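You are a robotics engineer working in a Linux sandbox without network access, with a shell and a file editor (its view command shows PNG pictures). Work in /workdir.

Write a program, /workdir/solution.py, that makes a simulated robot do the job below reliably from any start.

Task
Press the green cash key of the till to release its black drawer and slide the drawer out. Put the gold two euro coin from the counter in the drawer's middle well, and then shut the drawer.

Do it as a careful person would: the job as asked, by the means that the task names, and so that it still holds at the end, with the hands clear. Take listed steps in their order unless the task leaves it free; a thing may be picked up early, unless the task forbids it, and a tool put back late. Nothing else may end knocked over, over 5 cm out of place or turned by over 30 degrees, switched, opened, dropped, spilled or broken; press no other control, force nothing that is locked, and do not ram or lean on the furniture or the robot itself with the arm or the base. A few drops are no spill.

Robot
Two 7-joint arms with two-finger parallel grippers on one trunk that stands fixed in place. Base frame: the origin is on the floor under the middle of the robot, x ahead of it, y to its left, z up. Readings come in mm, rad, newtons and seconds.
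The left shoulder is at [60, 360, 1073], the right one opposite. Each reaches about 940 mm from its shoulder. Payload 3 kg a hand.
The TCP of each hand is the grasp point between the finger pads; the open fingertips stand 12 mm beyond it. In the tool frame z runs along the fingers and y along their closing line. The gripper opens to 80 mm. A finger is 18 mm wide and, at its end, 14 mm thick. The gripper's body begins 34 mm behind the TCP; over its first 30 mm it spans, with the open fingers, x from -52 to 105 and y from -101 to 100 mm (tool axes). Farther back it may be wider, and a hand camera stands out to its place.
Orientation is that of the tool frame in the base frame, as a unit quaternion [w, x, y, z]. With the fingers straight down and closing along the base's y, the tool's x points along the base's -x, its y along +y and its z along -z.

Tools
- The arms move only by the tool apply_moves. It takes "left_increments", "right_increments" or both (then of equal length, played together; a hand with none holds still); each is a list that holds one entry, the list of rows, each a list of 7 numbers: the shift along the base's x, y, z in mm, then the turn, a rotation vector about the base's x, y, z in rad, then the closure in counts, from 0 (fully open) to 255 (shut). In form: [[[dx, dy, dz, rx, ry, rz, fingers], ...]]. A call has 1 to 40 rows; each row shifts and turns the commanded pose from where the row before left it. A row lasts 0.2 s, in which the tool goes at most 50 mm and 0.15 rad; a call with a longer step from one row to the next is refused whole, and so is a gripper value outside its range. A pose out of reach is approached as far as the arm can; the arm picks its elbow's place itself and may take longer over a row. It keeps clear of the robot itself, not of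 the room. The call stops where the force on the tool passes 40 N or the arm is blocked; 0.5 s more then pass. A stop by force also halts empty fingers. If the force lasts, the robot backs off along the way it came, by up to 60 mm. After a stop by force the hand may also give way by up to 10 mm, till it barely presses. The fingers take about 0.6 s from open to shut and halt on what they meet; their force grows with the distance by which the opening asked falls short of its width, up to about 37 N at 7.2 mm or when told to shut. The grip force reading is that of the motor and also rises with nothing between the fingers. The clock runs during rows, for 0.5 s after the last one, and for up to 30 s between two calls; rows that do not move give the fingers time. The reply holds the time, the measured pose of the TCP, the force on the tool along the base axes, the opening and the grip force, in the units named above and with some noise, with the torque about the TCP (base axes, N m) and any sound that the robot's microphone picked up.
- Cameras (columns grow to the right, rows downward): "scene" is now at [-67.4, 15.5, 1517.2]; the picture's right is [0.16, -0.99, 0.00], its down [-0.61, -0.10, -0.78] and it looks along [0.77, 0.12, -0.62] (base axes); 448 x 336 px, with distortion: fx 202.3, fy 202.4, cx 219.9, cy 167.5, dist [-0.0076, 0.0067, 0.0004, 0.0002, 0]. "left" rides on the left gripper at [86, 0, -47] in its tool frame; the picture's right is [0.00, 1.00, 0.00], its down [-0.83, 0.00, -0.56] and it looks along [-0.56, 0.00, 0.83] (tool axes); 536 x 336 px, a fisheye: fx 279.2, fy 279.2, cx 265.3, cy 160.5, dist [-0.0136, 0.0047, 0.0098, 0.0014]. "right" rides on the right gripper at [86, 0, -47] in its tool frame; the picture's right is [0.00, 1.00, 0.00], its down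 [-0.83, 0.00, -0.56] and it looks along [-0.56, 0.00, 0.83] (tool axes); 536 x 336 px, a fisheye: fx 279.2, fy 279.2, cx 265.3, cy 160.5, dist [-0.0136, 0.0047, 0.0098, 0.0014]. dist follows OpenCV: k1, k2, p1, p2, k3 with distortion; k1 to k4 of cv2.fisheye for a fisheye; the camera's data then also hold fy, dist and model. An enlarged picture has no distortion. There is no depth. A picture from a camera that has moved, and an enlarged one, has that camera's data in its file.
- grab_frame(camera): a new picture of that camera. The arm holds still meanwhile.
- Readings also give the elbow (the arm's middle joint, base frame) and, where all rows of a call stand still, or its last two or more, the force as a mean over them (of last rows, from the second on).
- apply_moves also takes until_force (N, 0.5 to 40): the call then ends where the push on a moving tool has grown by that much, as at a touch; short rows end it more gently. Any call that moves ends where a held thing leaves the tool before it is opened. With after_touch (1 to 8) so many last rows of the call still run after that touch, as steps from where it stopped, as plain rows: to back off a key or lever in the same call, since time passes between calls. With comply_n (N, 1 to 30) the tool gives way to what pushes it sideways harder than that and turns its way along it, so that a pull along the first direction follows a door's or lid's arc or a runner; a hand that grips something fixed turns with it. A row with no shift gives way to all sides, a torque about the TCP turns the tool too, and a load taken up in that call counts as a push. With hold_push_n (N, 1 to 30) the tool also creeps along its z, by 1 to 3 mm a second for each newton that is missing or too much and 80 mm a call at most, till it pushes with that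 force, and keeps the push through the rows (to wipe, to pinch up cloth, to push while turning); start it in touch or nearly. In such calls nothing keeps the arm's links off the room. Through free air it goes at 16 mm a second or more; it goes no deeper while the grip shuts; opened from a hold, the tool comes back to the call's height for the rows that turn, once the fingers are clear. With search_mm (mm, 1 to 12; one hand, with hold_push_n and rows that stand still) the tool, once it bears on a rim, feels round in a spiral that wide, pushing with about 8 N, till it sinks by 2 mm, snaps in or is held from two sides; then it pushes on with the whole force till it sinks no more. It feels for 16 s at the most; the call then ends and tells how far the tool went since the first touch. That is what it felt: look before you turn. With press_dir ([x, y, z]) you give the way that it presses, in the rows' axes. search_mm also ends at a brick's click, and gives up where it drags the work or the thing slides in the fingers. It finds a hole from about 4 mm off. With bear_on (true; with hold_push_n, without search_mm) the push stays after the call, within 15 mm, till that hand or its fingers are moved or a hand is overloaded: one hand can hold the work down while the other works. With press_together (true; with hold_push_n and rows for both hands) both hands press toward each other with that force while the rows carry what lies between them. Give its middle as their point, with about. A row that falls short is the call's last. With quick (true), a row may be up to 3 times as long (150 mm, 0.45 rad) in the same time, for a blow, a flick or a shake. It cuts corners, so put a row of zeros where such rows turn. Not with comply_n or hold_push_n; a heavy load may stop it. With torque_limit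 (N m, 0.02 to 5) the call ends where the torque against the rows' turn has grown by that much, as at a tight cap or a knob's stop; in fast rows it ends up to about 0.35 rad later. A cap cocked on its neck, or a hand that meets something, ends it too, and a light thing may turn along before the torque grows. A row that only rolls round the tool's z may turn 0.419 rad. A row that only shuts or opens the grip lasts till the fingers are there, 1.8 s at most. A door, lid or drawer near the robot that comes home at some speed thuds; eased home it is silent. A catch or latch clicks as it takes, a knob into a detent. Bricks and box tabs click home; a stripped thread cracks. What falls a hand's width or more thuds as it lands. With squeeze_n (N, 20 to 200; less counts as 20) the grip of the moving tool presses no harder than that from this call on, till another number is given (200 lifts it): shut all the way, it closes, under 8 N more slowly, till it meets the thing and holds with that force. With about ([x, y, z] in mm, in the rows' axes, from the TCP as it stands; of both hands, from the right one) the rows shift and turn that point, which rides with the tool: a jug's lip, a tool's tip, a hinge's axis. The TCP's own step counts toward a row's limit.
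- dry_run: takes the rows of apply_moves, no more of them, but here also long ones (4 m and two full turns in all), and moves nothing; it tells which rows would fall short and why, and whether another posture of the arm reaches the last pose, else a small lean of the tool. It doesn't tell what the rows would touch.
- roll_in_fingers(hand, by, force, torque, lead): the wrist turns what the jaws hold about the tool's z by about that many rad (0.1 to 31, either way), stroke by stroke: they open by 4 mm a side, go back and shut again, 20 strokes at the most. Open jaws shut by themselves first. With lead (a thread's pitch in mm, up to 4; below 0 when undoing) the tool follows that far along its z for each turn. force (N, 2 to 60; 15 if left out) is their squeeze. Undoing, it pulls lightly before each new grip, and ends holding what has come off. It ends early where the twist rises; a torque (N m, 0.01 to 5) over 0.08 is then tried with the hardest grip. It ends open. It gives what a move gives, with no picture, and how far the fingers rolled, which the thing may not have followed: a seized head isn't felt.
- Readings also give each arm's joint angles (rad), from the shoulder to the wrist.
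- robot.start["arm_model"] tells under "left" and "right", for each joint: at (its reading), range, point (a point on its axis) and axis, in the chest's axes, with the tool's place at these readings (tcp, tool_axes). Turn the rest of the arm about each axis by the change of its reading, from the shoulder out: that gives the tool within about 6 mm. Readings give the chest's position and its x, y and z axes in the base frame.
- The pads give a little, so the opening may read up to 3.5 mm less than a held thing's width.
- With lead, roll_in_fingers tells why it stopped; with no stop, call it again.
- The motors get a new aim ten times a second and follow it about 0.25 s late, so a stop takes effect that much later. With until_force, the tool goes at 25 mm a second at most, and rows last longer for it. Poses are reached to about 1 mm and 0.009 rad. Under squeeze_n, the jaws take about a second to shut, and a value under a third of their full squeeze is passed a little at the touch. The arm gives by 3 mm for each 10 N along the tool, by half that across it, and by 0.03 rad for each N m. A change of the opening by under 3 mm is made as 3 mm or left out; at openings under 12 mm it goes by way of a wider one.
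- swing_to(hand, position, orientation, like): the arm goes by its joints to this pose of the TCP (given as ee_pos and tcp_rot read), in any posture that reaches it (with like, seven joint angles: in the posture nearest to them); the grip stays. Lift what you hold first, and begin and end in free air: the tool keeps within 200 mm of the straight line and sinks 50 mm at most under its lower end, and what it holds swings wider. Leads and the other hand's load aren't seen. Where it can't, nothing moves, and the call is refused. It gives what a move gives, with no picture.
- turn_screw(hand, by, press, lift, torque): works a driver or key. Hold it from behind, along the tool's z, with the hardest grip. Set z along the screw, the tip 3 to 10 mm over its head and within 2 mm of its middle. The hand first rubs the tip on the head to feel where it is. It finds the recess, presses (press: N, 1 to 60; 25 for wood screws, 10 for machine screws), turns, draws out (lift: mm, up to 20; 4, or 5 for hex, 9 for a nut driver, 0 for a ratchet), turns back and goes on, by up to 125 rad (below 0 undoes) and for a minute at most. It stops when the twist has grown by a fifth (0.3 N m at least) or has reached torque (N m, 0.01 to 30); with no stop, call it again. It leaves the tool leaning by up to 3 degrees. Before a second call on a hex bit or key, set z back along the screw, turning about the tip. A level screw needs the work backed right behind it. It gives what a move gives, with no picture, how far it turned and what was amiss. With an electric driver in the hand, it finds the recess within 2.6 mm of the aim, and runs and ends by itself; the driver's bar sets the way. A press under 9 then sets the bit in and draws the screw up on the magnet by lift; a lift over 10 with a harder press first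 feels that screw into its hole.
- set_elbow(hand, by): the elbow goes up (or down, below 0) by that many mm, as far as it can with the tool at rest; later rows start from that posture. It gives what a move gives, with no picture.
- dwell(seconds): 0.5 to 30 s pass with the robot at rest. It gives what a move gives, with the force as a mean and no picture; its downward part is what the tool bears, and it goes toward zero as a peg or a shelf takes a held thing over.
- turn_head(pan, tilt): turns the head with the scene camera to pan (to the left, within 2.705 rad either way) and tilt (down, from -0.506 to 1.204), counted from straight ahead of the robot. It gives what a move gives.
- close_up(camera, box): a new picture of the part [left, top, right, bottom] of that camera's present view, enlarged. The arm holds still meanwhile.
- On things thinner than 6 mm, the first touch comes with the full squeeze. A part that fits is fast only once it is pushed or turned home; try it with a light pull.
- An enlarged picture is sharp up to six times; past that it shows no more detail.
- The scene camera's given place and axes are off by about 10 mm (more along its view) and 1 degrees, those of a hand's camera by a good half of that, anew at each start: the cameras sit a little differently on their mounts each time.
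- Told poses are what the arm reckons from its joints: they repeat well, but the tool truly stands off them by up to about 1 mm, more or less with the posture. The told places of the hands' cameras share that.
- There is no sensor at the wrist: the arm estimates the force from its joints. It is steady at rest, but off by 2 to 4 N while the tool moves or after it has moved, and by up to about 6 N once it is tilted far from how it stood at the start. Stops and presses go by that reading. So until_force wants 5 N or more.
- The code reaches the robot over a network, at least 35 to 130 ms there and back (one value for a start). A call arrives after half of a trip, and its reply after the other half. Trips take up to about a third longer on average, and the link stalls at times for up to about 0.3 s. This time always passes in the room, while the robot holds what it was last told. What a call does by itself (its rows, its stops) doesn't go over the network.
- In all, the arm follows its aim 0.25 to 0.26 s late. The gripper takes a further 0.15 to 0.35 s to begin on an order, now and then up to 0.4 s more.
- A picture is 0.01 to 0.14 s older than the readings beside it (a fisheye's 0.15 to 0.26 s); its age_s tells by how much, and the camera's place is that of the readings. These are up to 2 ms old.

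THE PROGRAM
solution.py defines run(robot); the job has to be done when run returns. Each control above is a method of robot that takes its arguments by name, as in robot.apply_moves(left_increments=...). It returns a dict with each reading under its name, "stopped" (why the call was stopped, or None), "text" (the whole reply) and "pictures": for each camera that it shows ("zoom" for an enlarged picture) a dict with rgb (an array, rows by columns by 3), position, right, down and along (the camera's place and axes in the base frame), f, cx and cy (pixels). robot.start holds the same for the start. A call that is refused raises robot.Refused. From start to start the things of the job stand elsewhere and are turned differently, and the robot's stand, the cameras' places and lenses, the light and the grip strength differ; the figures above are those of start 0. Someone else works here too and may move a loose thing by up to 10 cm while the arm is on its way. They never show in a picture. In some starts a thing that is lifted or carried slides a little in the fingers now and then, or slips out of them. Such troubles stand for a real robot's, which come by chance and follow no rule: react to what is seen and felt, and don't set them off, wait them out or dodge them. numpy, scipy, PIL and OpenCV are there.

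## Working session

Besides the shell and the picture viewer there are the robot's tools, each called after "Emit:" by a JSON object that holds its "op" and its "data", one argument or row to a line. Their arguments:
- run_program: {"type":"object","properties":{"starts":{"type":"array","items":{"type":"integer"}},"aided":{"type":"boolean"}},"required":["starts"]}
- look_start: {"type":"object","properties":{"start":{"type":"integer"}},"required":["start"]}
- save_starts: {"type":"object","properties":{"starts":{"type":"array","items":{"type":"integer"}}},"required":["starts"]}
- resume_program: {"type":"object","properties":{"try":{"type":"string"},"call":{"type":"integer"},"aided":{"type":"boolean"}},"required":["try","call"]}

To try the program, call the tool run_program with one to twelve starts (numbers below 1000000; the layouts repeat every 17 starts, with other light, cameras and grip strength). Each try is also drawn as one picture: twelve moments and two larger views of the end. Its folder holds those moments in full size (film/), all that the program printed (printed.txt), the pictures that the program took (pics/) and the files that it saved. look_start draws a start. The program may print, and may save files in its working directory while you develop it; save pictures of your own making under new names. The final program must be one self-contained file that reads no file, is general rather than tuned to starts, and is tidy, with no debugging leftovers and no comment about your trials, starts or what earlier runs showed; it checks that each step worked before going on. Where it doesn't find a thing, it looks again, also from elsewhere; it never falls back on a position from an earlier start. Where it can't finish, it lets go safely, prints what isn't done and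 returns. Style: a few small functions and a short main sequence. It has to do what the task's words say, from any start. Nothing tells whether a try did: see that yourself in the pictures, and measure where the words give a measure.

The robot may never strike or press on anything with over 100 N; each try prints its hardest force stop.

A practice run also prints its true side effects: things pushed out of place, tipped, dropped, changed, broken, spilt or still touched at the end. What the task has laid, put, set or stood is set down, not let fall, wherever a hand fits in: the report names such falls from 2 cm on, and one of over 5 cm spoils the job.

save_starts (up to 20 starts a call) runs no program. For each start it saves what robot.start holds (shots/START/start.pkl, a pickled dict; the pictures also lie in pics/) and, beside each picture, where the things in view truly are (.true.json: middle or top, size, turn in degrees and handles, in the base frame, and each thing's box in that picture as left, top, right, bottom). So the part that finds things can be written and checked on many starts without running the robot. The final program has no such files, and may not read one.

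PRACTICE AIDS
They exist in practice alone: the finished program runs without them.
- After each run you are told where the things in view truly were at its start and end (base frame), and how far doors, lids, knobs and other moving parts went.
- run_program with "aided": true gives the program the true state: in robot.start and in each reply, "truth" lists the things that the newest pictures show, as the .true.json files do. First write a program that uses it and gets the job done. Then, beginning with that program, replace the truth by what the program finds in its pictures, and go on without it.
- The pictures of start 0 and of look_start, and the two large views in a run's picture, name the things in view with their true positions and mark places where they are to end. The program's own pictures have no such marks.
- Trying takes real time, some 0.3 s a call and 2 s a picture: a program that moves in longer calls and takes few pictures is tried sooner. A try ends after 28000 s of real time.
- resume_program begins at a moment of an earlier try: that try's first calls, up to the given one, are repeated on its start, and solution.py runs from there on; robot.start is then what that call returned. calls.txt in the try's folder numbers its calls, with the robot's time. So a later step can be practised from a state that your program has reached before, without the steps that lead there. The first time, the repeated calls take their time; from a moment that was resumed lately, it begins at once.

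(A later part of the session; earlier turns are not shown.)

Emit:
{"op": "run_program", "data": {
  "starts": [5001,5002,5003,5004,5005,5006,5007,5008,5009,5011,5013,5014]
}}

```text
start 5001: the program ran to its end; ended at 163 s after 112 calls; force stops 1, the hardest at 40 N; side effects: none; picture: runs/024_start5001/film.png
truly, at the start (base frame, mm): cash key middle [894.0, -65.0, 994.0], slid to -0.0 (shut 0.0, open 4.0); cash drawer middle [911.0, 52.0, 884.0], slid to 0.0 (shut 0.0, open 220.0); two euro coin middle [370.0, 5.0, 851.0], turned -87.0 degrees; screw cap middle [583.0, 466.0, 1010.0], turned -87.0 degrees; card reader five key middle [533.0, 248.0, 881.0], slid to -0.0 (shut 0.0, open 2.0); card reader enter key middle [504.0, 226.0, 875.0], slid to -0.0 (shut 0.0, open 2.0); card reader cancel key middle [498.0, 258.0, 875.0], slid to -0.0 (shut 0.0, open 2.0); card reader middle [573.0, 256.0, 876.0], turned -79.0 degrees; desk bell middle [373.0, 256.0, 881.0], turned -87.0 degrees; bank card middle [440.0, 109.0, 850.0], turned -75.0 degrees; drum tap middle [923.0, 367.0, 1160.0], turned to 0.0 degrees (shut 0.0, open 90.0); screw cap middle [599.0, 557.0, 1010.0], turned -87.0 degrees; empty refill bottle middle [583.0, 466.0, 932.0], turned -87.0 degrees; till power switch middle [900.0, 141.0, 992.0], turned to -8.0 degrees (shut 8.0, open -8.0)
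truly, at the end (base frame, mm): cash key middle [894.0, -65.0, 994.0], slid to -0.0 (shut 0.0, open 4.0); cash drawer middle [911.0, 52.0, 884.0], slid to -0.0 (shut 0.0, open 220.0); two euro coin middle [869.0, 51.0, 865.0], turned -89.0 degrees; zero key middle [889.0, 51.0, 994.0], slid to -0.0 (shut 0.0, open 4.0); double zero key middle [891.0, 15.0, 994.0], slid to -0.0 (shut 0.0, open 4.0); till power switch middle [900.0, 141.0, 992.0], turned to -8.0 degrees (shut 8.0, open -8.0); one key middle [929.0, 53.0, 994.0], slid to -0.0 (shut 0.0, open 4.0); two key middle [931.0, 17.0, 994.0], slid to -0.0 (shut 0.0, open 4.0); three key middle [932.0, -19.0, 994.0], slid to -0.0 (shut 0.0, open 4.0); four key middle [969.0, 55.0, 994.0], slid to -0.0 (shut 0.0, open 4.0); card key middle [934.0, -63.0, 994.0], slid to -0.0 (shut 0.0, open 4.0); five key middle [971.0, 19.0, 994.0], slid to -0.0 (shut 0.0, open 4.0); six key middle [972.0, -17.0, 994.0], slid to -0.0 (shut 0.0, open 4.0); plus key middle [974.0, -61.0, 994.0], slid to -0.0 (shut 0.0, open 4.0); screw cap middle [583.0, 466.0, 1010.0], turned -87.0 degrees; seven key middle [1009.0, 57.0, 994.0], slid to -0.0 (shut 0.0, open 4.0)
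truly, parts that move: cash key slides from 0 (shut) to 4 (open) mm: -0 at the start, -0 to 3.9 on the way, -0 at the end; cash drawer slides from 0 (shut) to 220 (open) mm: 0 at the start, 0 to 212.8 on the way, -0 at the end; card reader five key slides from 0 (shut) to 2 (open) mm: -0 at the start, -0 to -0 on the way, -0 at the end; card reader enter key slides from 0 (shut) to 2 (open) mm: -0 at the start, -0 to -0 on the way, -0 at the end; card reader cancel key slides from 0 (shut) to 2 (open) mm: -0 at the start, -0 to -0 on the way, -0 at the end; drum tap turns from 0 (shut) to 90 (open) degrees: 0 at the start, 0 to 0 on the way, 0 at the end; till power switch turns from 8 (shut) to -8 (open) degrees: -8 at the start, -8 to -8 on the way, -8 at the end; double zero key slides from 0 (shut) to 4 (open) mm: -0 at the start, -0 to -0 on the way, -0 at the end
Looking again: the coin slipped out of the fingers.
Done: the coin lies in the middle well and the drawer is shut.

start 5002: the program ran to its end; ended at 131 s after 89 calls; force stops 0; side effects: none; picture: runs/024_start5002/film.png
truly, at the start (base frame, mm): cash key middle [928.0, -101.0, 994.0], slid to -0.0 (shut 0.0, open 4.0); cash drawer middle [959.0, 12.0, 884.0], slid to 0.0 (shut 0.0, open 220.0); two euro coin middle [417.0, 35.0, 851.0], turned -95.0 degrees; screw cap middle [687.0, 465.0, 1010.0], turned -95.0 degrees; card reader five key middle [609.0, 255.0, 881.0], slid to -0.0 (shut 0.0, open 2.0); screw cap middle [714.0, 554.0, 1010.0], turned -95.0 degrees; card reader cancel key middle [576.0, 270.0, 875.0], slid to -0.0 (shut 0.0, open 2.0); card reader enter key middle [578.0, 237.0, 875.0], slid to -0.0 (shut 0.0, open 2.0); desk bell middle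 [452.0, 283.0, 881.0], turned -95.0 degrees; card reader middle [651.0, 258.0, 876.0], turned -87.0 degrees
truly, at the end (base frame, mm): cash key middle [928.0, -101.0, 994.0], slid to -0.0 (shut 0.0, open 4.0); cash drawer middle [959.0, 12.0, 884.0], slid to -0.0 (shut 0.0, open 220.0); two euro coin middle [924.0, 16.0, 865.0], turned -95.0 degrees; zero key middle [937.0, 14.0, 994.0], slid to -0.0 (shut 0.0, open 4.0); double zero key middle [934.0, -22.0, 994.0], slid to -0.0 (shut 0.0, open 4.0); till power switch middle [960.0, 103.0, 992.0], turned to -8.0 degrees (shut 8.0, open -8.0); one key middle [977.0, 11.0, 994.0], slid to -0.0 (shut 0.0, open 4.0); two key middle [974.0, -25.0, 994.0], slid to -0.0 (shut 0.0, open 4.0); three key middle [971.0, -61.0, 994.0], slid to -0.0 (shut 0.0, open 4.0); four key middle [1017.0, 8.0, 994.0], slid to -0.0 (shut 0.0, open 4.0); card key middle [968.0, -105.0, 994.0], slid to -0.0 (shut 0.0, open 4.0); five key middle [1014.0, -28.0, 994.0], slid to -0.0 (shut 0.0, open 4.0); six key middle [1011.0, -64.0, 994.0], slid to -0.0 (shut 0.0, open 4.0); plus key middle [1008.0, -108.0, 994.0], slid to -0.0 (shut 0.0, open 4.0); seven key middle [1057.0, 5.0, 994.0], slid to -0.0 (shut 0.0, open 4.0); eight key middle [1054.0, -31.0, 994.0], slid to -0.0 (shut 0.0, open 4.0)
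truly, parts that move: cash key slides from 0 (shut) to 4 (open) mm: -0 at the start, -0 to 3.8 on the way, -0 at the end; cash drawer slides from 0 (shut) to 220 (open) mm: 0 at the start, 0 to 216.2 on the way, -0 at the end; card reader five key slides from 0 (shut) to 2 (open) mm: -0 at the start, -0 to -0 on the way, -0 at the end; card reader cancel key slides from 0 (shut) to 2 (open) mm: -0 at the start, -0 to -0 on the way, -0 at the end; card reader enter key slides from 0 (shut) to 2 (open) mm: -0 at the start, -0 to -0 on the way, -0 at the end; double zero key slides from 0 (shut) to 4 (open) mm: -0 at the start, -0 to -0 on the way, -0 at the end; card key slides from 0 (shut) to 4 (open) mm: -0 at the start, -0 to -0 on the way, -0 at the end; three key slides from 0 (shut) to 4 (open) mm: -0 at the start, -0 to -0 on the way, -0 at the end
Done: the coin lies in the middle well and the drawer is shut.

start 5003: the program ran to its end; ended at 131 s after 89 calls; force stops 0; side effects: none; picture: runs/024_start5003/film.png
truly, at the start (base frame, mm): cash key middle [861.0, -15.0, 994.0], slid to -0.0 (shut 0.0, open 4.0); cash drawer middle [893.0, 99.0, 884.0], slid to 0.0 (shut 0.0, open 220.0); two euro coin middle [351.0, 126.0, 851.0], turned -95.0 degrees; card reader enter key middle [514.0, 326.0, 875.0], slid to -0.0 (shut 0.0, open 2.0); card reader five key middle [545.0, 344.0, 881.0], slid to -0.0 (shut 0.0, open 2.0); card reader cancel key middle [512.0, 359.0, 875.0], slid to -0.0 (shut 0.0, open 2.0); bank card middle [435.0, 219.0, 850.0], turned -83.0 degrees; desk bell middle [388.0, 374.0, 881.0], turned -95.0 degrees; card reader middle [586.0, 346.0, 876.0], turned -87.0 degrees; dip dish middle [441.0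, 68.0, 865.0], turned -95.0 degrees; screw cap middle [624.0, 554.0, 1010.0], turned -95.0 degrees
truly, at the end (base frame, mm): cash key middle [861.0, -15.0, 994.0], slid to -0.0 (shut 0.0, open 4.0); cash drawer middle [893.0, 99.0, 884.0], slid to -0.0 (shut 0.0, open 220.0); two euro coin middle [851.0, 102.0, 865.0], turned -94.0 degrees; zero key middle [871.0, 101.0, 994.0], slid to -0.0 (shut 0.0, open 4.0); double zero key middle [868.0, 65.0, 994.0], slid to -0.0 (shut 0.0, open 4.0); till power switch middle [894.0, 189.0, 992.0], turned to -8.0 degrees (shut 8.0, open -8.0); one key middle [911.0, 97.0, 994.0], slid to -0.0 (shut 0.0, open 4.0); two key middle [908.0, 61.0, 994.0], slid to -0.0 (shut 0.0, open 4.0); three key middle [905.0, 25.0, 994.0], slid to -0.0 (shut 0.0, open 4.0); four key middle [951.0, 94.0, 994.0], slid to -0.0 (shut 0.0, open 4.0); card key middle [901.0, -18.0, 994.0], slid to -0.0 (shut 0.0, open 4.0); five key middle [948.0, 58.0, 994.0], slid to -0.0 (shut 0.0, open 4.0); six key middle [944.0, 22.0, 994.0], slid to -0.0 (shut 0.0, open 4.0); plus key middle [941.0, -22.0, 994.0], slid to -0.0 (shut 0.0, open 4.0); seven key middle [990.0, 90.0, 994.0], slid to -0.0 (shut 0.0, open 4.0); eight key middle [987.0, 54.0, 994.0], slid to -0.0 (shut 0.0, open 4.0)
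truly, parts that move: cash key slides from 0 (shut) to 4 (open) mm: -0 at the start, -0 to 3.9 on the way, -0 at the end; cash drawer slides from 0 (shut) to 220 (open) mm: 0 at the start, 0 to 215.6 on the way, -0 at the end; card reader enter key slides from 0 (shut) to 2 (open) mm: -0 at the start, -0 to -0 on the way, -0 at the end; card reader five key slides from 0 (shut) to 2 (open) mm: -0 at the start, -0 to -0 on the way, -0 at the end; card reader cancel key slides from 0 (shut) to 2 (open) mm: -0 at the start, -0 to -0 on the way, -0 at the end; card key slides from 0 (shut) to 4 (open) mm: -0 at the start, -0 to -0 on the way, -0 at the end; double zero key slides from 0 (shut) to 4 (open) mm: -0 at the start, -0 to -0 on the way, -0 at the end; three key slides from 0 (shut) to 4 (open) mm: -0 at the start, -0 to -0 on the way, -0 at the end
Done: the coin lies in the middle well and the drawer is shut.

start 5004: the program ran to its end; ended at 132 s after 89 calls; force stops 0; side effects: none; picture: runs/024_start5004/film.png
truly, at the start (base frame, mm): cash key middle [823.0, -102.0, 994.0], slid to -0.0 (shut 0.0, open 4.0); cash drawer middle [854.0, 13.0, 884.0], slid to 0.0 (shut 0.0, open 220.0); two euro coin middle [312.0, 31.0, 851.0], turned -94.0 degrees; screw cap middle [578.0, 463.0, 1010.0], turned -94.0 degrees; card reader five key middle [502.0, 252.0, 881.0], slid to -0.0 (shut 0.0, open 2.0); card reader enter key middle [471.0, 234.0, 875.0], slid to -0.0 (shut 0.0, open 2.0); card reader cancel key middle [469.0, 267.0, 875.0], slid to -0.0 (shut 0.0, open 2.0); card reader middle [543.0, 255.0, 876.0], turned -86.0 degrees; desk bell middle [344.0, 279.0, 881.0], turned -94.0 degrees; bank card middle [394.0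, 126.0, 850.0], turned -82.0 degrees; screw cap middle [604.0, 552.0, 1010.0], turned -94.0 degrees; empty refill bottle middle [578.0, 463.0, 932.0], turned -94.0 degrees; card key middle [863.0, -104.0, 994.0], slid to -0.0 (shut 0.0, open 4.0); double zero key middle [829.0, -22.0, 994.0], slid to -0.0 (shut 0.0, open 4.0)
truly, at the end (base frame, mm): cash key middle [823.0, -102.0, 994.0], slid to -0.0 (shut 0.0, open 4.0); cash drawer middle [854.0, 13.0, 884.0], slid to -0.0 (shut 0.0, open 220.0); two euro coin middle [817.0, 18.0, 865.0], turned -96.0 degrees; zero key middle [832.0, 14.0, 994.0], slid to -0.0 (shut 0.0, open 4.0); double zero key middle [829.0, -22.0, 994.0], slid to -0.0 (shut 0.0, open 4.0); till power switch middle [854.0, 103.0, 992.0], turned to -8.0 degrees (shut 8.0, open -8.0); one key middle [872.0, 11.0, 994.0], slid to -0.0 (shut 0.0, open 4.0); two key middle [869.0, -25.0, 994.0], slid to -0.0 (shut 0.0, open 4.0); three key middle [867.0, -61.0, 994.0], slid to -0.0 (shut 0.0, open 4.0); four key middle [912.0, 8.0, 994.0], slid to -0.0 (shut 0.0, open 4.0); card key middle [863.0, -104.0, 994.0], slid to -0.0 (shut 0.0, open 4.0); five key middle [909.0, -28.0, 994.0], slid to -0.0 (shut 0.0, open 4.0); six key middle [906.0, -63.0, 994.0], slid to -0.0 (shut 0.0, open 4.0); plus key middle [903.0, -107.0, 994.0], slid to -0.0 (shut 0.0, open 4.0); screw cap middle [578.0, 463.0, 1010.0], turned -94.0 degrees; seven key middle [951.0, 6.0, 994.0], slid to -0.0 (shut 0.0, open 4.0)
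truly, parts that move: cash key slides from 0 (shut) to 4 (open) mm: -0 at the start, -0 to 3.6 on the way, -0 at the end; cash drawer slides from 0 (shut) to 220 (open) mm: 0 at the start, 0 to 213.5 on the way, -0 at the end; card reader five key slides from 0 (shut) to 2 (open) mm: -0 at the start, -0 to -0 on the way, -0 at the end; card reader enter key slides from 0 (shut) to 2 (open) mm: -0 at the start, -0 to -0 on the way, -0 at the end; card reader cancel key slides from 0 (shut) to 2 (open) mm: -0 at the start, -0 to -0 on the way, -0 at the end; card key slides from 0 (shut) to 4 (open) mm: -0 at the start, -0 to -0 on the way, -0 at the end; double zero key slides from 0 (shut) to 4 (open) mm: -0 at the start, -0 to -0 on the way, -0 at the end; three key slides from 0 (shut) to 4 (open) mm: -0 at the start, -0 to -0 on the way, -0 at the end
Done: the coin lies in the middle well and the drawer is shut.

start 5005: the program ran to its end; ended at 122 s after 85 calls; force stops 0; side effects: coin was dropped, not set down; two euro coin was let fall 5 cm into its place; picture: runs/024_start5005/film.png
truly, at the start (base frame, mm): cash key middle [884.0, 9.0, 994.0], slid to -0.0 (shut 0.0, open 4.0); cash drawer middle [892.0, 126.0, 884.0], slid to 0.0 (shut 0.0, open 220.0); two euro coin middle [356.0, 41.0, 851.0], turned -83.0 degrees; drum tap middle [881.0, 442.0, 1160.0], turned to 0.0 degrees (shut 0.0, open 90.0); screw cap middle [535.0, 516.0, 1010.0], turned -83.0 degrees; till power switch middle [874.0, 215.0, 992.0], turned to -8.0 degrees (shut 8.0, open -8.0); zero key middle [870.0, 124.0, 994.0], slid to -0.0 (shut 0.0, open 4.0); card reader middle [541.0, 305.0, 876.0], turned -75.0 degrees; double zero key middle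 [874.0, 88.0, 994.0], slid to -0.0 (shut 0.0, open 4.0); card reader five key middle [501.0, 294.0, 881.0], slid to -0.0 (shut 0.0, open 2.0); one key middle [910.0, 129.0, 994.0], slid to -0.0 (shut 0.0, open 4.0); screw cap middle [544.0, 608.0, 1010.0], turned -83.0 degrees; card reader enter key middle [474.0, 270.0, 875.0], slid to -0.0 (shut 0.0, open 2.0); dip dish middle [457.0, 3.0, 865.0], turned -83.0 degrees; card reader cancel key middle [465.0, 302.0, 875.0], slid to -0.0 (shut 0.0, open 2.0); two key middle [914.0, 93.0, 994.0], slid to -0.0 (shut 0.0, open 4.0)
truly, at the end (base frame, mm): cash key middle [884.0, 9.0, 994.0], slid to -0.0 (shut 0.0, open 4.0); cash drawer middle [892.0, 126.0, 884.0], slid to -0.0 (shut 0.0, open 220.0); two euro coin middle [846.0, 141.0, 865.0], turned -68.0 degrees; zero key middle [870.0, 124.0, 994.0], slid to -0.0 (shut 0.0, open 4.0); double zero key middle [874.0, 88.0, 994.0], slid to -0.0 (shut 0.0, open 4.0); till power switch middle [874.0, 215.0, 992.0], turned to -8.0 degrees (shut 8.0, open -8.0); one key middle [910.0, 129.0, 994.0], slid to -0.0 (shut 0.0, open 4.0); two key middle [914.0, 93.0, 994.0], slid to -0.0 (shut 0.0, open 4.0); three key middle [918.0, 57.0, 994.0], slid to -0.0 (shut 0.0, open 4.0); four key middle [949.0, 133.0, 994.0], slid to -0.0 (shut 0.0, open 4.0); card key middle [924.0, 13.0, 994.0], slid to -0.0 (shut 0.0, open 4.0); five key middle [954.0, 98.0, 994.0], slid to -0.0 (shut 0.0, open 4.0); six key middle [958.0, 62.0, 994.0], slid to -0.0 (shut 0.0, open 4.0); plus key middle [963.0, 18.0, 994.0], slid to -0.0 (shut 0.0, open 4.0); screw cap middle [535.0, 516.0, 1010.0], turned -83.0 degrees; seven key middle [989.0, 138.0, 994.0], slid to -0.0 (shut 0.0, open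 4.0)
truly, parts that move: cash key slides from 0 (shut) to 4 (open) mm: -0 at the start, -0 to 3.8 on the way, -0 at the end; cash drawer slides from 0 (shut) to 220 (open) mm: 0 at the start, 0 to 213.7 on the way, -0 at the end; drum tap turns from 0 (shut) to 90 (open) degrees: 0 at the start, 0 to 0 on the way, 0 at the end; till power switch turns from 8 (shut) to -8 (open) degrees: -8 at the start, -8 to -8 on the way, -8 at the end; zero key slides from 0 (shut) to 4 (open) mm: -0 at the start, -0 to -0 on the way, -0 at the end; double zero key slides from 0 (shut) to 4 (open) mm: -0 at the start, -0 to -0 on the way, -0 at the end; card reader five key slides from 0 (shut) to 2 (open) mm: -0 at the start, -0 to -0 on the way, -0 at the end; one key slides from 0 (shut) to 4 (open) mm: -0 at the start, -0 to -0 on the way, -0 at the end
Looking again: the coin slipped out of the fingers.
Done: the coin lies in the middle well and the drawer is shut.

start 5006: the program ran to its end; ended at 196 s after 134 calls; force stops 0; side effects: none; picture: runs/024_start5006/film.png
truly, at the start (base frame, mm): cash key middle [908.0, -195.0, 994.0], slid to -0.0 (shut 0.0, open 4.0); cash drawer middle [944.0, -82.0, 884.0], slid to 0.0 (shut 0.0, open 220.0); two euro coin middle [403.0, -39.0, 851.0], turned -97.0 degrees
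truly, at the end (base frame, mm): cash key middle [908.0, -195.0, 994.0], slid to -0.0 (shut 0.0, open 4.0); cash drawer middle [944.0, -82.0, 884.0], slid to -0.0 (shut 0.0, open 220.0); two euro coin middle [910.0, -78.0, 865.0], turned 16.0 degrees; zero key middle [922.0, -80.0, 994.0], slid to -0.0 (shut 0.0, open 4.0); double zero key middle [918.0, -115.0, 994.0], slid to -0.0 (shut 0.0, open 4.0); till power switch middle [947.0, 8.0, 992.0], turned to -8.0 degrees (shut 8.0, open -8.0); one key middle [961.0, -84.0, 994.0], slid to -0.0 (shut 0.0, open 4.0); two key middle [957.0, -120.0, 994.0], slid to -0.0 (shut 0.0, open 4.0); three key middle [953.0, -156.0, 994.0], slid to -0.0 (shut 0.0, open 4.0); four key middle [1001.0, -89.0, 994.0], slid to -0.0 (shut 0.0, open 4.0); card key middle [948.0, -199.0, 994.0], slid to -0.0 (shut 0.0, open 4.0); five key middle [997.0, -125.0, 994.0], slid to -0.0 (shut 0.0, open 4.0); six key middle [993.0, -160.0, 994.0], slid to -0.0 (shut 0.0, open 4.0); plus key middle [988.0, -204.0, 994.0], slid to -0.0 (shut 0.0, open 4.0); seven key middle [1041.0, -93.0, 994.0], slid to -0.0 (shut 0.0, open 4.0); eight key middle [1037.0, -129.0, 994.0], slid to -0.0 (shut 0.0, open 4.0)
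truly, parts that move: cash key slides from 0 (shut) to 4 (open) mm: -0 at the start, -0 to 3.9 on the way, -0 at the end; cash drawer slides from 0 (shut) to 220 (open) mm: 0 at the start, 0 to 214.3 on the way, -0 at the end; double zero key slides from 0 (shut) to 4 (open) mm: -0 at the start, -0 to -0 on the way, -0 at the end; card key slides from 0 (shut) to 4 (open) mm: -0 at the start, -0 to -0 on the way, -0 at the end; zero key slides from 0 (shut) to 4 (open) mm: -0 at the start, -0 to -0 on the way, -0 at the end; three key slides from 0 (shut) to 4 (open) mm: -0 at the start, -0 to -0 on the way, -0 at the end; two key slides from 0 (shut) to 4 (open) mm: -0 at the start, -0 to -0 on the way, -0 at the end; plus key slides from 0 (shut) to 4 (open) mm: -0 at the start, -0 to -0 on the way, -0 at the end
Looking again: the coin is no longer where it was seen.
Looking again: the coin slipped out of the fingers.
Done: the coin lies in the middle well and the drawer is shut.

start 5007: the program ran to its end; ended at 161 s after 110 calls; force stops 0; side effects: none; picture: runs/024_start5007/film.png
truly, at the start (base frame, mm): cash key middle [851.0, 115.0, 994.0], slid to -0.0 (shut 0.0, open 4.0); cash drawer middle [862.0, 232.0, 884.0], slid to 0.0 (shut 0.0, open 220.0); two euro coin middle [324.0, 160.0, 851.0], turned -84.0 degrees; screw cap middle [515.0, 631.0, 1010.0], turned -84.0 degrees; card reader five key middle [475.0, 410.0, 881.0], slid to -0.0 (shut 0.0, open 2.0); card reader enter key middle [447.0, 386.0, 875.0], slid to -0.0 (shut 0.0, open 2.0); card reader cancel key middle [440.0, 418.0, 875.0], slid to -0.0 (shut 0.0, open 2.0); screw cap middle [526.0, 722.0, 1010.0], turned -84.0 degrees; drum tap middle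 [859.0, 548.0, 1160.0], turned to 0.0 degrees (shut 0.0, open 90.0); card reader middle [515.0, 420.0, 876.0], turned -76.0 degrees
truly, at the end (base frame, mm): cash key middle [851.0, 115.0, 994.0], slid to -0.0 (shut 0.0, open 4.0); cash drawer middle [862.0, 232.0, 884.0], slid to -0.0 (shut 0.0, open 220.0); two euro coin middle [827.0, 230.0, 865.0], turned -46.0 degrees; zero key middle [840.0, 230.0, 994.0], slid to -0.0 (shut 0.0, open 4.0); double zero key middle [843.0, 194.0, 994.0], slid to -0.0 (shut 0.0, open 4.0); till power switch middle [846.0, 321.0, 992.0], turned to -8.0 degrees (shut 8.0, open -8.0); one key middle [880.0, 234.0, 994.0], slid to -0.0 (shut 0.0, open 4.0); two key middle [883.0, 198.0, 994.0], slid to -0.0 (shut 0.0, open 4.0); three key middle [887.0, 162.0, 994.0], slid to -0.0 (shut 0.0, open 4.0); card key middle [891.0, 118.0, 994.0], slid to -0.0 (shut 0.0, open 4.0); four key middle [919.0, 238.0, 994.0], slid to -0.0 (shut 0.0, open 4.0); five key middle [923.0, 202.0, 994.0], slid to -0.0 (shut 0.0, open 4.0); six key middle [926.0, 166.0, 994.0], slid to -0.0 (shut 0.0, open 4.0); plus key middle [931.0, 122.0, 994.0], slid to -0.0 (shut 0.0, open 4.0); seven key middle [959.0, 242.0, 994.0], slid to -0.0 (shut 0.0, open 4.0); eight key middle [963.0, 206.0, 994.0], slid to -0.0 (shut 0.0, open 4.0)
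truly, parts that move: cash key slides from 0 (shut) to 4 (open) mm: -0 at the start, -0 to 3.6 on the way, -0 at the end; cash drawer slides from 0 (shut) to 220 (open) mm: 0 at the start, 0 to 214.5 on the way, -0 at the end; card reader five key slides from 0 (shut) to 2 (open) mm: -0 at the start, -0 to -0 on the way, -0 at the end; card reader enter key slides from 0 (shut) to 2 (open) mm: -0 at the start, -0 to -0 on the way, -0 at the end; card reader cancel key slides from 0 (shut) to 2 (open) mm: -0 at the start, -0 to -0 on the way, -0 at the end; drum tap turns from 0 (shut) to 90 (open) degrees: 0 at the start, 0 to 0 on the way, 0 at the end; card key slides from 0 (shut) to 4 (open) mm: -0 at the start, -0 to -0 on the way, -0 at the end; double zero key slides from 0 (shut) to 4 (open) mm: -0 at the start, -0 to -0 on the way, -0 at the end
Looking again: the coin is no longer where it was seen.
Done: the coin lies in the middle well and the drawer is shut.

start 5008: the program ran to its end; ended at 137 s after 89 calls; force stops 0; side effects: none; picture: runs/024_start5008/film.png
truly, at the start (base frame, mm): cash key middle [897.0, -187.0, 994.0], slid to -0.0 (shut 0.0, open 4.0); cash drawer middle [932.0, -74.0, 884.0], slid to 0.0 (shut 0.0, open 220.0); two euro coin middle [391.0, -36.0, 851.0], turned -96.0 degrees; card key middle [937.0, -191.0, 994.0], slid to -0.0 (shut 0.0, open 4.0); double zero key middle [906.0, -107.0, 994.0], slid to -0.0 (shut 0.0, open 4.0); three key middle [942.0, -147.0, 994.0], slid to -0.0 (shut 0.0, open 4.0)
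truly, at the end (base frame, mm): cash key middle [897.0, -187.0, 994.0], slid to -0.0 (shut 0.0, open 4.0); cash drawer middle [932.0, -74.0, 884.0], slid to -0.0 (shut 0.0, open 220.0); two euro coin middle [892.0, -68.0, 865.0], turned -98.0 degrees; zero key middle [910.0, -71.0, 994.0], slid to -0.0 (shut 0.0, open 4.0); double zero key middle [906.0, -107.0, 994.0], slid to -0.0 (shut 0.0, open 4.0); till power switch middle [935.0, 16.0, 992.0], turned to -8.0 degrees (shut 8.0, open -8.0); one key middle [950.0, -76.0, 994.0], slid to -0.0 (shut 0.0, open 4.0); two key middle [946.0, -111.0, 994.0], slid to -0.0 (shut 0.0, open 4.0); three key middle [942.0, -147.0, 994.0], slid to -0.0 (shut 0.0, open 4.0); four key middle [989.0, -80.0, 994.0], slid to -0.0 (shut 0.0, open 4.0); card key middle [937.0, -191.0, 994.0], slid to -0.0 (shut 0.0, open 4.0); five key middle [986.0, -116.0, 994.0], slid to -0.0 (shut 0.0, open 4.0); six key middle [982.0, -151.0, 994.0], slid to -0.0 (shut 0.0, open 4.0); plus key middle [977.0, -195.0, 994.0], slid to -0.0 (shut 0.0, open 4.0); seven key middle [1029.0, -84.0, 994.0], slid to -0.0 (shut 0.0, open 4.0); eight key middle [1025.0, -120.0, 994.0], slid to -0.0 (shut 0.0, open 4.0)
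truly, parts that move: cash key slides from 0 (shut) to 4 (open) mm: -0 at the start, -0 to 3.8 on the way, -0 at the end; cash drawer slides from 0 (shut) to 220 (open) mm: 0 at the start, 0 to 214.4 on the way, -0 at the end; card key slides from 0 (shut) to 4 (open) mm: -0 at the start, -0 to -0 on the way, -0 at the end; double zero key slides from 0 (shut) to 4 (open) mm: -0 at the start, -0 to -0 on the way, -0 at the end; three key slides from 0 (shut) to 4 (open) mm: -0 at the start, -0 to -0 on the way, -0 at the end; zero key slides from 0 (shut) to 4 (open) mm: -0 at the start, -0 to -0 on the way, -0 at the end; two key slides from 0 (shut) to 4 (open) mm: -0 at the start, -0 to -0 on the way, -0 at the end; one key slides from 0 (shut) to 4 (open) mm: -0 at the start, -0 to -0 on the way, -0 at the end
Done: the coin lies in the middle well and the drawer is shut.

start 5009: the program ran to its end; ended at 127 s after 89 calls; force stops 0; side effects: none; picture: runs/024_start5009/film.png
truly, at the start (base frame, mm): cash key middle [917.0, -17.0, 994.0], slid to -0.0 (shut 0.0, open 4.0); cash drawer middle [927.0, 101.0, 884.0], slid to 0.0 (shut 0.0, open 220.0); two euro coin middle [390.0, 25.0, 851.0], turned -84.0 degrees; dip dish middle [489.0, -15.0, 865.0], turned -84.0 degrees
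truly, at the end (base frame, mm): cash key middle [917.0, -17.0, 994.0], slid to -0.0 (shut 0.0, open 4.0); cash drawer middle [927.0, 101.0, 884.0], slid to -0.0 (shut 0.0, open 220.0); two euro coin middle [892.0, 99.0, 865.0], turned -85.0 degrees; zero key middle [905.0, 98.0, 994.0], slid to -0.0 (shut 0.0, open 4.0); double zero key middle [909.0, 63.0, 994.0], slid to -0.0 (shut 0.0, open 4.0); till power switch middle [911.0, 190.0, 992.0], turned to -8.0 degrees (shut 8.0, open -8.0); one key middle [945.0, 103.0, 994.0], slid to -0.0 (shut 0.0, open 4.0); two key middle [948.0, 67.0, 994.0], slid to -0.0 (shut 0.0, open 4.0); three key middle [952.0, 31.0, 994.0], slid to -0.0 (shut 0.0, open 4.0); four key middle [984.0, 107.0, 994.0], slid to -0.0 (shut 0.0, open 4.0); card key middle [957.0, -13.0, 994.0], slid to -0.0 (shut 0.0, open 4.0); five key middle [988.0, 71.0, 994.0], slid to -0.0 (shut 0.0, open 4.0); six key middle [992.0, 35.0, 994.0], slid to -0.0 (shut 0.0, open 4.0); plus key middle [996.0, -9.0, 994.0], slid to -0.0 (shut 0.0, open 4.0); seven key middle [1024.0, 111.0, 994.0], slid to -0.0 (shut 0.0, open 4.0); eight key middle [1028.0, 75.0, 994.0], slid to -0.0 (shut 0.0, open 4.0)
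truly, parts that move: cash key slides from 0 (shut) to 4 (open) mm: -0 at the start, -0 to 3.8 on the way, -0 at the end; cash drawer slides from 0 (shut) to 220 (open) mm: 0 at the start, 0 to 212.4 on the way, -0 at the end; double zero key slides from 0 (shut) to 4 (open) mm: -0 at the start, -0 to -0 on the way, -0 at the end; card key slides from 0 (shut) to 4 (open) mm: -0 at the start, -0 to -0 on the way, -0 at the end; zero key slides from 0 (shut) to 4 (open) mm: -0 at the start, -0 to -0 on the way, -0 at the end; three key slides from 0 (shut) to 4 (open) mm: -0 at the start, -0 to -0 on the way, -0 at the end; two key slides from 0 (shut) to 4 (open) mm: -0 at the start, -0 to -0 on the way, -0 at the end; plus key slides from 0 (shut) to 4 (open) mm: -0 at the start, -0 to -0 on the way, -0 at the end
Done: the coin lies in the middle well and the drawer is shut.

start 5011: the program ran to its end; ended at 340 s after 231 calls; force stops 0; side effects: none; picture: runs/024_start5011/film.png
truly, at the start (base frame, mm): cash key middle [825.0, -115.0, 994.0], slid to -0.0 (shut 0.0, open 4.0); cash drawer middle [855.0, -1.0, 884.0], slid to 0.0 (shut 0.0, open 220.0); two euro coin middle [313.0, 17.0, 851.0], turned -94.0 degrees; drum tap middle [905.0, 311.0, 1160.0], turned to 0.0 degrees (shut 0.0, open 90.0); screw cap middle [579.0, 450.0, 1010.0], turned -94.0 degrees; till power switch middle [854.0, 90.0, 992.0], turned to -8.0 degrees (shut 8.0, open -8.0); screw cap middle [605.0, 538.0, 1010.0], turned -94.0 degrees; card reader middle [544.0, 242.0, 876.0], turned -86.0 degrees; card reader five key middle [503.0, 239.0, 881.0], slid to -0.0 (shut 0.0, open 2.0); zero key middle [833.0, 1.0, 994.0], slid to -0.0 (shut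 0.0, open 4.0); empty refill bottle middle [579.0, 450.0, 932.0], turned -94.0 degrees; card reader enter key middle [472.0, 220.0, 875.0], slid to -0.0 (shut 0.0, open 2.0); card reader cancel key middle [469.0, 253.0, 875.0], slid to -0.0 (shut 0.0, open 2.0); double zero key middle [830.0, -35.0, 994.0], slid to -0.0 (shut 0.0, open 4.0); one key middle [873.0, -2.0, 994.0], slid to -0.0 (shut 0.0, open 4.0); card key middle [864.0, -118.0, 994.0], slid to -0.0 (shut 0.0, open 4.0)
truly, at the end (base frame, mm): cash key middle [825.0, -115.0, 994.0], slid to -0.0 (shut 0.0, open 4.0); cash drawer middle [855.0, -1.0, 884.0], slid to -0.0 (shut 0.0, open 220.0); two euro coin middle [813.0, 3.0, 865.0], turned -87.0 degrees; zero key middle [833.0, 1.0, 994.0], slid to -0.0 (shut 0.0, open 4.0); double zero key middle [830.0, -35.0, 994.0], slid to -0.0 (shut 0.0, open 4.0); till power switch middle [854.0, 90.0, 992.0], turned to -8.0 degrees (shut 8.0, open -8.0); one key middle [873.0, -2.0, 994.0], slid to -0.0 (shut 0.0, open 4.0); two key middle [870.0, -38.0, 994.0], slid to -0.0 (shut 0.0, open 4.0); three key middle [868.0, -74.0, 994.0], slid to -0.0 (shut 0.0, open 4.0); four key middle [912.0, -5.0, 994.0], slid to -0.0 (shut 0.0, open 4.0); card key middle [864.0, -118.0, 994.0], slid to -0.0 (shut 0.0, open 4.0); five key middle [910.0, -41.0, 994.0], slid to -0.0 (shut 0.0, open 4.0); six key middle [907.0, -77.0, 994.0], slid to -0.0 (shut 0.0, open 4.0); plus key middle [904.0, -120.0, 994.0], slid to -0.0 (shut 0.0, open 4.0); screw cap middle [579.0, 450.0, 1010.0], turned -94.0 degrees; seven key middle [952.0, -8.0, 994.0], slid to -0.0 (shut 0.0, open 4.0)
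truly, parts that move: cash key slides from 0 (shut) to 4 (open) mm: -0 at the start, -0 to 3.9 on the way, -0 at the end; cash drawer slides from 0 (shut) to 220 (open) mm: 0 at the start, 0 to 212.7 on the way, -0 at the end; drum tap turns from 0 (shut) to 90 (open) degrees: 0 at the start, 0 to 0 on the way, 0 at the end; till power switch turns from 8 (shut) to -8 (open) degrees: -8 at the start, -8 to -8 on the way, -8 at the end; card reader five key slides from 0 (shut) to 2 (open) mm: -0 at the start, -0 to -0 on the way, -0 at the end; zero key slides from 0 (shut) to 4 (open) mm: -0 at the start, -0 to -0 on the way, -0 at the end; card reader enter key slides from 0 (shut) to 2 (open) mm: -0 at the start, -0 to -0 on the way, -0 at the end; card reader cancel key slides from 0 (shut) to 2 (open) mm: -0 at the start, -0 to -0 on the way, -0 at the end
Done: the coin lies in the middle well and the drawer is shut.

start 5013: the program ran to its end; ended at 132 s after 89 calls; force stops 0; side effects: none; picture: runs/024_start5013/film.png
truly, at the start (base frame, mm): cash key middle [833.0, -95.0, 994.0], slid to -0.0 (shut 0.0, open 4.0); cash drawer middle [851.0, 21.0, 884.0], slid to 0.0 (shut 0.0, open 220.0); two euro coin middle [310.0, -16.0, 851.0], turned -88.0 degrees; drum tap middle [869.0, 336.0, 1160.0], turned to 0.0 degrees (shut 0.0, open 90.0); screw cap middle [530.0, 441.0, 1010.0], turned -88.0 degrees; till power switch middle [841.0, 111.0, 992.0], turned to -8.0 degrees (shut 8.0, open -8.0); screw cap middle [547.0, 532.0, 1010.0], turned -88.0 degrees; card reader five key middle [476.0, 224.0, 881.0], slid to -0.0 (shut 0.0, open 2.0); card reader middle [517.0, 231.0, 876.0], turned -80.0 degrees; zero key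 middle [829.0, 21.0, 994.0], slid to -0.0 (shut 0.0, open 4.0)
truly, at the end (base frame, mm): cash key middle [833.0, -95.0, 994.0], slid to -0.0 (shut 0.0, open 4.0); cash drawer middle [851.0, 21.0, 884.0], slid to -0.0 (shut 0.0, open 220.0); two euro coin middle [810.0, 21.0, 865.0], turned -84.0 degrees; zero key middle [829.0, 21.0, 994.0], slid to -0.0 (shut 0.0, open 4.0); double zero key middle [830.0, -15.0, 994.0], slid to -0.0 (shut 0.0, open 4.0); till power switch middle [841.0, 111.0, 992.0], turned to -8.0 degrees (shut 8.0, open -8.0); one key middle [869.0, 22.0, 994.0], slid to -0.0 (shut 0.0, open 4.0); two key middle [870.0, -14.0, 994.0], slid to -0.0 (shut 0.0, open 4.0); three key middle [871.0, -50.0, 994.0], slid to -0.0 (shut 0.0, open 4.0); four key middle [909.0, 23.0, 994.0], slid to -0.0 (shut 0.0, open 4.0); card key middle [873.0, -94.0, 994.0], slid to -0.0 (shut 0.0, open 4.0); five key middle [910.0, -13.0, 994.0], slid to -0.0 (shut 0.0, open 4.0); six key middle [911.0, -49.0, 994.0], slid to -0.0 (shut 0.0, open 4.0); screw cap middle [530.0, 441.0, 1010.0], turned -88.0 degrees; plus key middle [913.0, -93.0, 994.0], slid to -0.0 (shut 0.0, open 4.0); seven key middle [949.0, 25.0, 994.0], slid to -0.0 (shut 0.0, open 4.0)
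truly, parts that move: cash key slides from 0 (shut) to 4 (open) mm: -0 at the start, -0 to 3.7 on the way, -0 at the end; cash drawer slides from 0 (shut) to 220 (open) mm: 0 at the start, 0 to 214.3 on the way, -0 at the end; drum tap turns from 0 (shut) to 90 (open) degrees: 0 at the start, 0 to 0 on the way, 0 at the end; till power switch turns from 8 (shut) to -8 (open) degrees: -8 at the start, -8 to -8 on the way, -8 at the end; card reader five key slides from 0 (shut) to 2 (open) mm: -0 at the start, -0 to -0 on the way, -0 at the end; zero key slides from 0 (shut) to 4 (open) mm: -0 at the start, -0 to -0 on the way, -0 at the end; double zero key slides from 0 (shut) to 4 (open) mm: -0 at the start, -0 to -0 on the way, -0 at the end; card key slides from 0 (shut) to 4 (open) mm: -0 at the start, -0 to -0 on the way, -0 at the end
Done: the coin lies in the middle well and the drawer is shut.

start 5014: the program ran to its end; ended at 157 s after 112 calls; force stops 1, the hardest at 40 N; side effects: none; picture: runs/024_start5014/film.png
truly, at the start (base frame, mm): cash key middle [920.0, -69.0, 994.0], slid to -0.0 (shut 0.0, open 4.0); cash drawer middle [944.0, 46.0, 884.0], slid to 0.0 (shut 0.0, open 220.0); two euro coin middle [401.0, 32.0, 851.0], turned -91.0 degrees; screw cap middle [641.0, 480.0, 1010.0], turned -91.0 degrees; card reader five key middle [578.0, 265.0, 881.0], slid to -0.0 (shut 0.0, open 2.0); card reader cancel key middle [544.0, 277.0, 875.0], slid to -0.0 (shut 0.0, open 2.0); card reader enter key middle [548.0, 244.0, 875.0], slid to -0.0 (shut 0.0, open 2.0); screw cap middle [662.0, 570.0, 1010.0], turned -91.0 degrees; card reader middle [619.0, 270.0, 876.0], turned -83.0 degrees; desk bell middle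 [419.0, 282.0, 881.0], turned -91.0 degrees
truly, at the end (base frame, mm): cash key middle [920.0, -69.0, 994.0], slid to -0.0 (shut 0.0, open 4.0); cash drawer middle [944.0, 46.0, 884.0], slid to -0.0 (shut 0.0, open 220.0); two euro coin middle [903.0, 46.0, 865.0], turned -94.0 degrees; zero key middle [922.0, 47.0, 994.0], slid to -0.0 (shut 0.0, open 4.0); double zero key middle [921.0, 11.0, 994.0], slid to -0.0 (shut 0.0, open 4.0); till power switch middle [938.0, 136.0, 992.0], turned to -8.0 degrees (shut 8.0, open -8.0); one key middle [962.0, 46.0, 994.0], slid to -0.0 (shut 0.0, open 4.0); two key middle [961.0, 10.0, 994.0], slid to -0.0 (shut 0.0, open 4.0); three key middle [961.0, -26.0, 994.0], slid to -0.0 (shut 0.0, open 4.0); four key middle [1002.0, 46.0, 994.0], slid to -0.0 (shut 0.0, open 4.0); card key middle [960.0, -70.0, 994.0], slid to -0.0 (shut 0.0, open 4.0); five key middle [1001.0, 10.0, 994.0], slid to -0.0 (shut 0.0, open 4.0); six key middle [1001.0, -26.0, 994.0], slid to -0.0 (shut 0.0, open 4.0); plus key middle [1000.0, -70.0, 994.0], slid to -0.0 (shut 0.0, open 4.0); seven key middle [1042.0, 45.0, 994.0], slid to -0.0 (shut 0.0, open 4.0); eight key middle [1041.0, 9.0, 994.0], slid to -0.0 (shut 0.0, open 4.0)
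truly, parts that move: cash key slides from 0 (shut) to 4 (open) mm: -0 at the start, -0 to 3.7 on the way, -0 at the end; cash drawer slides from 0 (shut) to 220 (open) mm: 0 at the start, 0 to 215.5 on the way, -0 at the end; card reader five key slides from 0 (shut) to 2 (open) mm: -0 at the start, -0 to -0 on the way, -0 at the end; card reader cancel key slides from 0 (shut) to 2 (open) mm: -0 at the start, -0 to -0 on the way, -0 at the end; card reader enter key slides from 0 (shut) to 2 (open) mm: -0 at the start, -0 to -0 on the way, -0 at the end; double zero key slides from 0 (shut) to 4 (open) mm: -0 at the start, -0 to -0 on the way, -0 at the end; card key slides from 0 (shut) to 4 (open) mm: -0 at the start, -0 to -0 on the way, -0 at the end; three key slides from 0 (shut) to 4 (open) mm: -0 at the start, -0 to -0 on the way, -0 at the end
Looking again: the coin slipped out of the fingers.
Done: the coin lies in the middle well and the drawer is shut.
```

```bash
cd /workdir && for s in 5002 5001 5014 5011; do echo == $s; sed -n 14,125p runs/024_start$s/calls.txt | awk '{printf "%s:%.1f%s ", $1, $2-p, ($4=="apply_moves"?"":substr($4,1,1)) ($5?"["$5" "$6" "$7" "$8"]":""); p=$2}'; echo; done; ls runs/024_start5011/pics | grep png | tr '\n' ' '; ls runs/024_start5001/pics | grep png | tr '\n' ' '; cat dev/mont.py
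```

```text
== 5002
14:15.9 15:0.0g 16:1.7 17:1.8 18:2.2 19:2.7 20:1.8 21:0.8 22:2.5 23:1.3 24:3.2 25:1.8 26:2.9 27:1.4 28:1.1 29:1.8s 30:1.5 31:2.4 32:1.5 33:1.2 34:1.2 35:2.2 36:3.0 37:1.2 38:1.1 39:1.2 40:2.6 41:0.8 42:0.1g 43:1.7 44:1.2 45:1.4 46:3.7 47:1.2 48:1.4 49:0.7 50:0.1g 51:1.6 52:0.8 53:0.1g 54:1.2 55:1.4 56:4.1 57:0.8 58:0.1g 59:3.4 60:0.8 61:0.0g 62:1.6 63:2.0 64:0.8 65:1.2 66:1.6 67:0.8 68:1.2 69:2.0 70:0.7 71:1.8 72:2.3 73:1.2 74:2.0 75:1.3 76:0.8 77:0.1g 78:1.3 79:1.6 80:1.6 81:5.3 82:4.4 83:1.0 84:1.2 85:1.2 86:0.8 87:0.0g 88:1.2 89:1.2 
== 5001
14:17.2 15:0.1g 16:1.5 17:2.3 18:2.8 19:2.7 20:2.4 21:0.8 22:1.8 23:1.2 24:3.3 25:1.2 26:2.8 27:1.2 28:1.0 29:1.6s 30:2.4 31:2.4 32:1.2 33:1.3 34:1.0 35:2.2 36:3.0 37:1.0 38:1.0 39:1.2 40:2.7 41:0.9 42:0.1g 43:1.9 44:1.3 45:1.5 46:3.8 47:1.2 48:1.2 49:0.8 50:0.1g 51:1.6 52:0.8 53:0.1g 54:1.3 55:1.4 56:3.8 57:0.7 58:0.1g 59:3.6 60:0.8 61:0.1g 62:1.4 63:1.9 64:0.8 65:1.0 66:0.9 67:1.8 68:2.0 69:0.8 70:0.2g 71:1.0 72:1.0 73:0.0g 74:2.2 75:0.8 76:0.1g 77:1.3 78:1.4 79:4.0 80:0.8 81:0.1g 82:3.6 83:0.8 84:0.0g 85:1.4 86:1.8 87:0.8 88:1.7 89:1.5 90:0.9 91:1.4 92:2.2 93:0.8 94:2.0 95:2.2 96:1.2 97:1.8 98:1.2 99:0.8 100:0.0g 101:1.4 102:1.6 103:1.6 104:5.4 105:4.4 106:1.0 107:1.2 108:2.0 109:1.7 110:0.1g 111:1.2 112:1.3 
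== 5014
14:15.4 15:0.1g 16:1.6 17:2.3 18:2.7 19:3.0 20:1.7 21:0.8 22:2.3 23:1.9 24:3.3 25:1.0 26:2.8 27:1.3 28:1.0 29:1.2s 30:1.6 31:2.5 32:1.0 33:1.0 34:1.1 35:2.2 36:2.9 37:1.2 38:0.9 39:1.3 40:2.6 41:0.7 42:0.1g 43:1.1 44:1.6 45:1.5 46:3.7 47:1.2 48:1.3 49:0.7 50:0.1g 51:1.5 52:0.8 53:0.0g 54:1.5 55:1.3 56:4.0 57:0.7 58:0.1g 59:3.4 60:0.7 61:0.0g 62:1.4 63:1.9 64:0.8 65:1.0 66:1.5 67:1.7 68:2.0 69:0.7 70:0.1g 71:0.9 72:0.8 73:0.0g 74:2.2 75:0.8 76:0.0g 77:1.4 78:1.4 79:3.9 80:0.8 81:0.0g 82:3.4 83:0.7 84:0.1g 85:1.6 86:2.1 87:0.7 88:1.7 89:1.5 90:0.8 91:1.1 92:2.1 93:0.8 94:1.7 95:2.0 96:1.1 97:1.8 98:1.6 99:0.7 100:0.1g 101:1.2 102:1.4 103:1.6 104:5.4 105:4.6 106:1.1 107:1.3 108:1.3 109:0.7 110:0.1g 111:1.3 112:1.2 
== 5011
14:16.4 15:0.1g 16:1.7 17:1.5 18:2.0 19:2.7 20:2.0 21:0.7 22:2.3 23:2.0 24:3.0 25:1.0 26:3.0 27:1.1 28:1.0 29:2.2s 30:1.6 31:2.3 32:1.0 33:1.1 34:1.2 35:2.2 36:0.9 37:2.8 38:1.4 39:0.9 40:1.2 41:2.7 42:0.7 43:0.1g 44:1.3 45:0.8 46:0.1g 47:1.3 48:2.5 49:2.0 50:3.2 51:1.0 52:3.5 53:2.1 54:1.0 55:2.8s 56:1.5 57:2.3 58:1.2 59:1.1 60:1.2 61:2.1 62:0.6 63:2.9 64:1.4 65:1.0 66:1.1 67:2.6 68:0.8 69:0.0g 70:1.2 71:0.7 72:0.1g 73:1.7 74:1.7 75:1.2 76:3.2 77:1.1 78:2.9 79:1.4 80:0.9 81:2.8s 82:1.8 83:2.2 84:1.1 85:1.2 86:1.2 87:2.3 88:0.7 89:2.8 90:1.2 91:1.0 92:1.1 93:2.6 94:0.8 95:0.0g 96:1.2 97:0.8 98:0.0g 99:1.4 100:0.7 101:0.1g 102:1.4 103:0.7 104:0.1g 105:1.7 106:2.5 107:1.9 108:3.3 109:1.7 110:2.8 111:2.1 112:1.0 113:2.8s 114:1.5 115:2.2 116:1.2 117:1.1 118:1.2 119:2.4 120:0.8 121:2.7 122:1.2 123:1.0 124:1.1 125:2.6 
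000_left.png 000_right.png 000_scene.png 002_zoom.png 007_right.png 011_right.png 014_right.png 018_right.png 054_right.png 057_right.png 087_right.png 090_right.png 118_right.png 121_right.png 124_right.png 127_right.png 155_right.png 158_right.png 184_right.png 187_right.png 190_right.png 194_right.png 218_right.png 227_right.png 230_right.png 236_right.png 239_right.png 256_right.png 267_right.png 000_left.png 000_right.png 000_scene.png 002_zoom.png 007_right.png 011_right.png 014_right.png 018_right.png 052_right.png 062_right.png 066_right.png 072_right.png 076_right.png 087_right.png 090_right.png 093_right.png 100_right.png 103_right.png 122_right.png 134_right.png import sys,cv2,numpy as np
out,cols,scale=sys.argv[1],int(sys.argv[2]),float(sys.argv[3])
ims=[]
for f in sys.argv[4:]:
    im=cv2.imread(f); im=cv2.resize(im,None,fx=scale,fy=scale,interpolation=cv2.INTER_CUBIC if scale>1 else cv2.INTER_AREA)
    cv2.putText(im,'/'.join(f.replace('runs/','').replace('pics/','').split('/')[-2:])[:-4],(4,14),0,0.45,(0,255,255),1); ims.append(im)
H=max(i.shape[0] for i in ims);W=max(i.shape[1] for i in ims)
ims=[cv2.copyMakeBorder(i,0,H-i.shape[0],0,W-i.shape[1],0) for i in ims]
while len(ims)%cols: ims.append(ims[0]*0)
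cv2.imwrite(out,np.vstack([np.hstack(ims[i:i+cols]) for i in range(0,len(ims),cols)]))
```

```bash
cd /workdir && cat > solution.py <<'EOF'
def run(robot):
    s = robot.start
    print(s["stopped"], s.get("heard"), s["right_ee_pos"], s["right_force"], s["right_gripper_width"], s["right_gripper_force"])
EOF
python dev/mont.py pics/m.png 3 0.8 runs/024_start5011/pics/054_right.png runs/024_start5011/pics/057_right.png runs/024_start5011/pics/121_right.png runs/024_start5011/pics/124_right.png runs/024_start5011/pics/127_right.png runs/024_start5011/pics/218_right.png
```

```text
(no output)
```

Emit:
{"op": "resume_program", "data": {
  "try": "024_start5014",
  "call": 66
}}

```text
start 5014: the program ran to its end; ended at 93 s after 0 calls; force stops 1, the hardest at 40 N; side effects: none; picture: runs/025_start5014/film.png
truly, at the start (base frame, mm): cash key middle [920.0, -69.0, 994.0], slid to -0.0 (shut 0.0, open 4.0); cash drawer middle [944.0, 46.0, 884.0], slid to 0.0 (shut 0.0, open 220.0); two euro coin middle [401.0, 32.0, 851.0], turned -91.0 degrees; screw cap middle [641.0, 480.0, 1010.0], turned -91.0 degrees; card reader five key middle [578.0, 265.0, 881.0], slid to -0.0 (shut 0.0, open 2.0); card reader cancel key middle [544.0, 277.0, 875.0], slid to -0.0 (shut 0.0, open 2.0); card reader enter key middle [548.0, 244.0, 875.0], slid to -0.0 (shut 0.0, open 2.0); screw cap middle [662.0, 570.0, 1010.0], turned -91.0 degrees; card reader middle [619.0, 270.0, 876.0], turned -83.0 degrees; desk bell middle [419.0, 282.0, 881.0], turned -91.0 degrees
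truly, at the end (base frame, mm): cash key middle [920.0, -69.0, 994.0], slid to -0.0 (shut 0.0, open 4.0); cash drawer middle [728.0, 49.0, 884.0], slid to 215.5 (shut 0.0, open 220.0); two euro coin middle [402.0, 33.0, 851.0], turned -90.0 degrees; middle coin well top [672.0, 49.0, 864.0], turned -91.0 degrees; dip dish middle [496.0, -19.0, 865.0], turned -91.0 degrees; bank card middle [477.0, 132.0, 850.0], turned -79.0 degrees; desk bell middle [419.0, 282.0, 881.0], turned -91.0 degrees; card reader enter key middle [548.0, 244.0, 875.0], slid to -0.0 (shut 0.0, open 2.0); card reader cancel key middle [544.0, 277.0, 875.0], slid to -0.0 (shut 0.0, open 2.0); card reader five key middle [578.0, 265.0, 881.0], slid to -0.0 (shut 0.0, open 2.0); card reader middle [619.0, 270.0, 876.0], turned -83.0 degrees; screw cap middle [641.0, 480.0, 1010.0], turned -91.0 degrees; screw cap middle [662.0, 570.0, 1010.0], turned -91.0 degrees; second base unit door middle [357.0, 168.0, 484.0], turned to 0.0 degrees (shut 0.0, open 108.0)
truly, parts that move: cash key slides from 0 (shut) to 4 (open) mm: -0 at the start, -0 to 3.7 on the way, -0 at the end; cash drawer slides from 0 (shut) to 220 (open) mm: 0 at the start, 0 to 215.5 on the way, 215.5 at the end; card reader five key slides from 0 (shut) to 2 (open) mm: -0 at the start, -0 to -0 on the way, -0 at the end; card reader cancel key slides from 0 (shut) to 2 (open) mm: -0 at the start, -0 to -0 on the way, -0 at the end; card reader enter key slides from 0 (shut) to 2 (open) mm: -0 at the start, -0 to -0 on the way, -0 at the end; double zero key slides from 0 (shut) to 4 (open) mm: -0 at the start, -0 to -0 on the way, -0 at the end; card key slides from 0 (shut) to 4 (open) mm: -0 at the start, -0 to -0 on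 the way, -0 at the end; three key slides from 0 (shut) to 4 (open) mm: -0 at the start, -0 to -0 on the way, -0 at the end
None None [398.6, 32.2, 900.9] [0.8, -1.6, 0.6] 0.0 18.1
```

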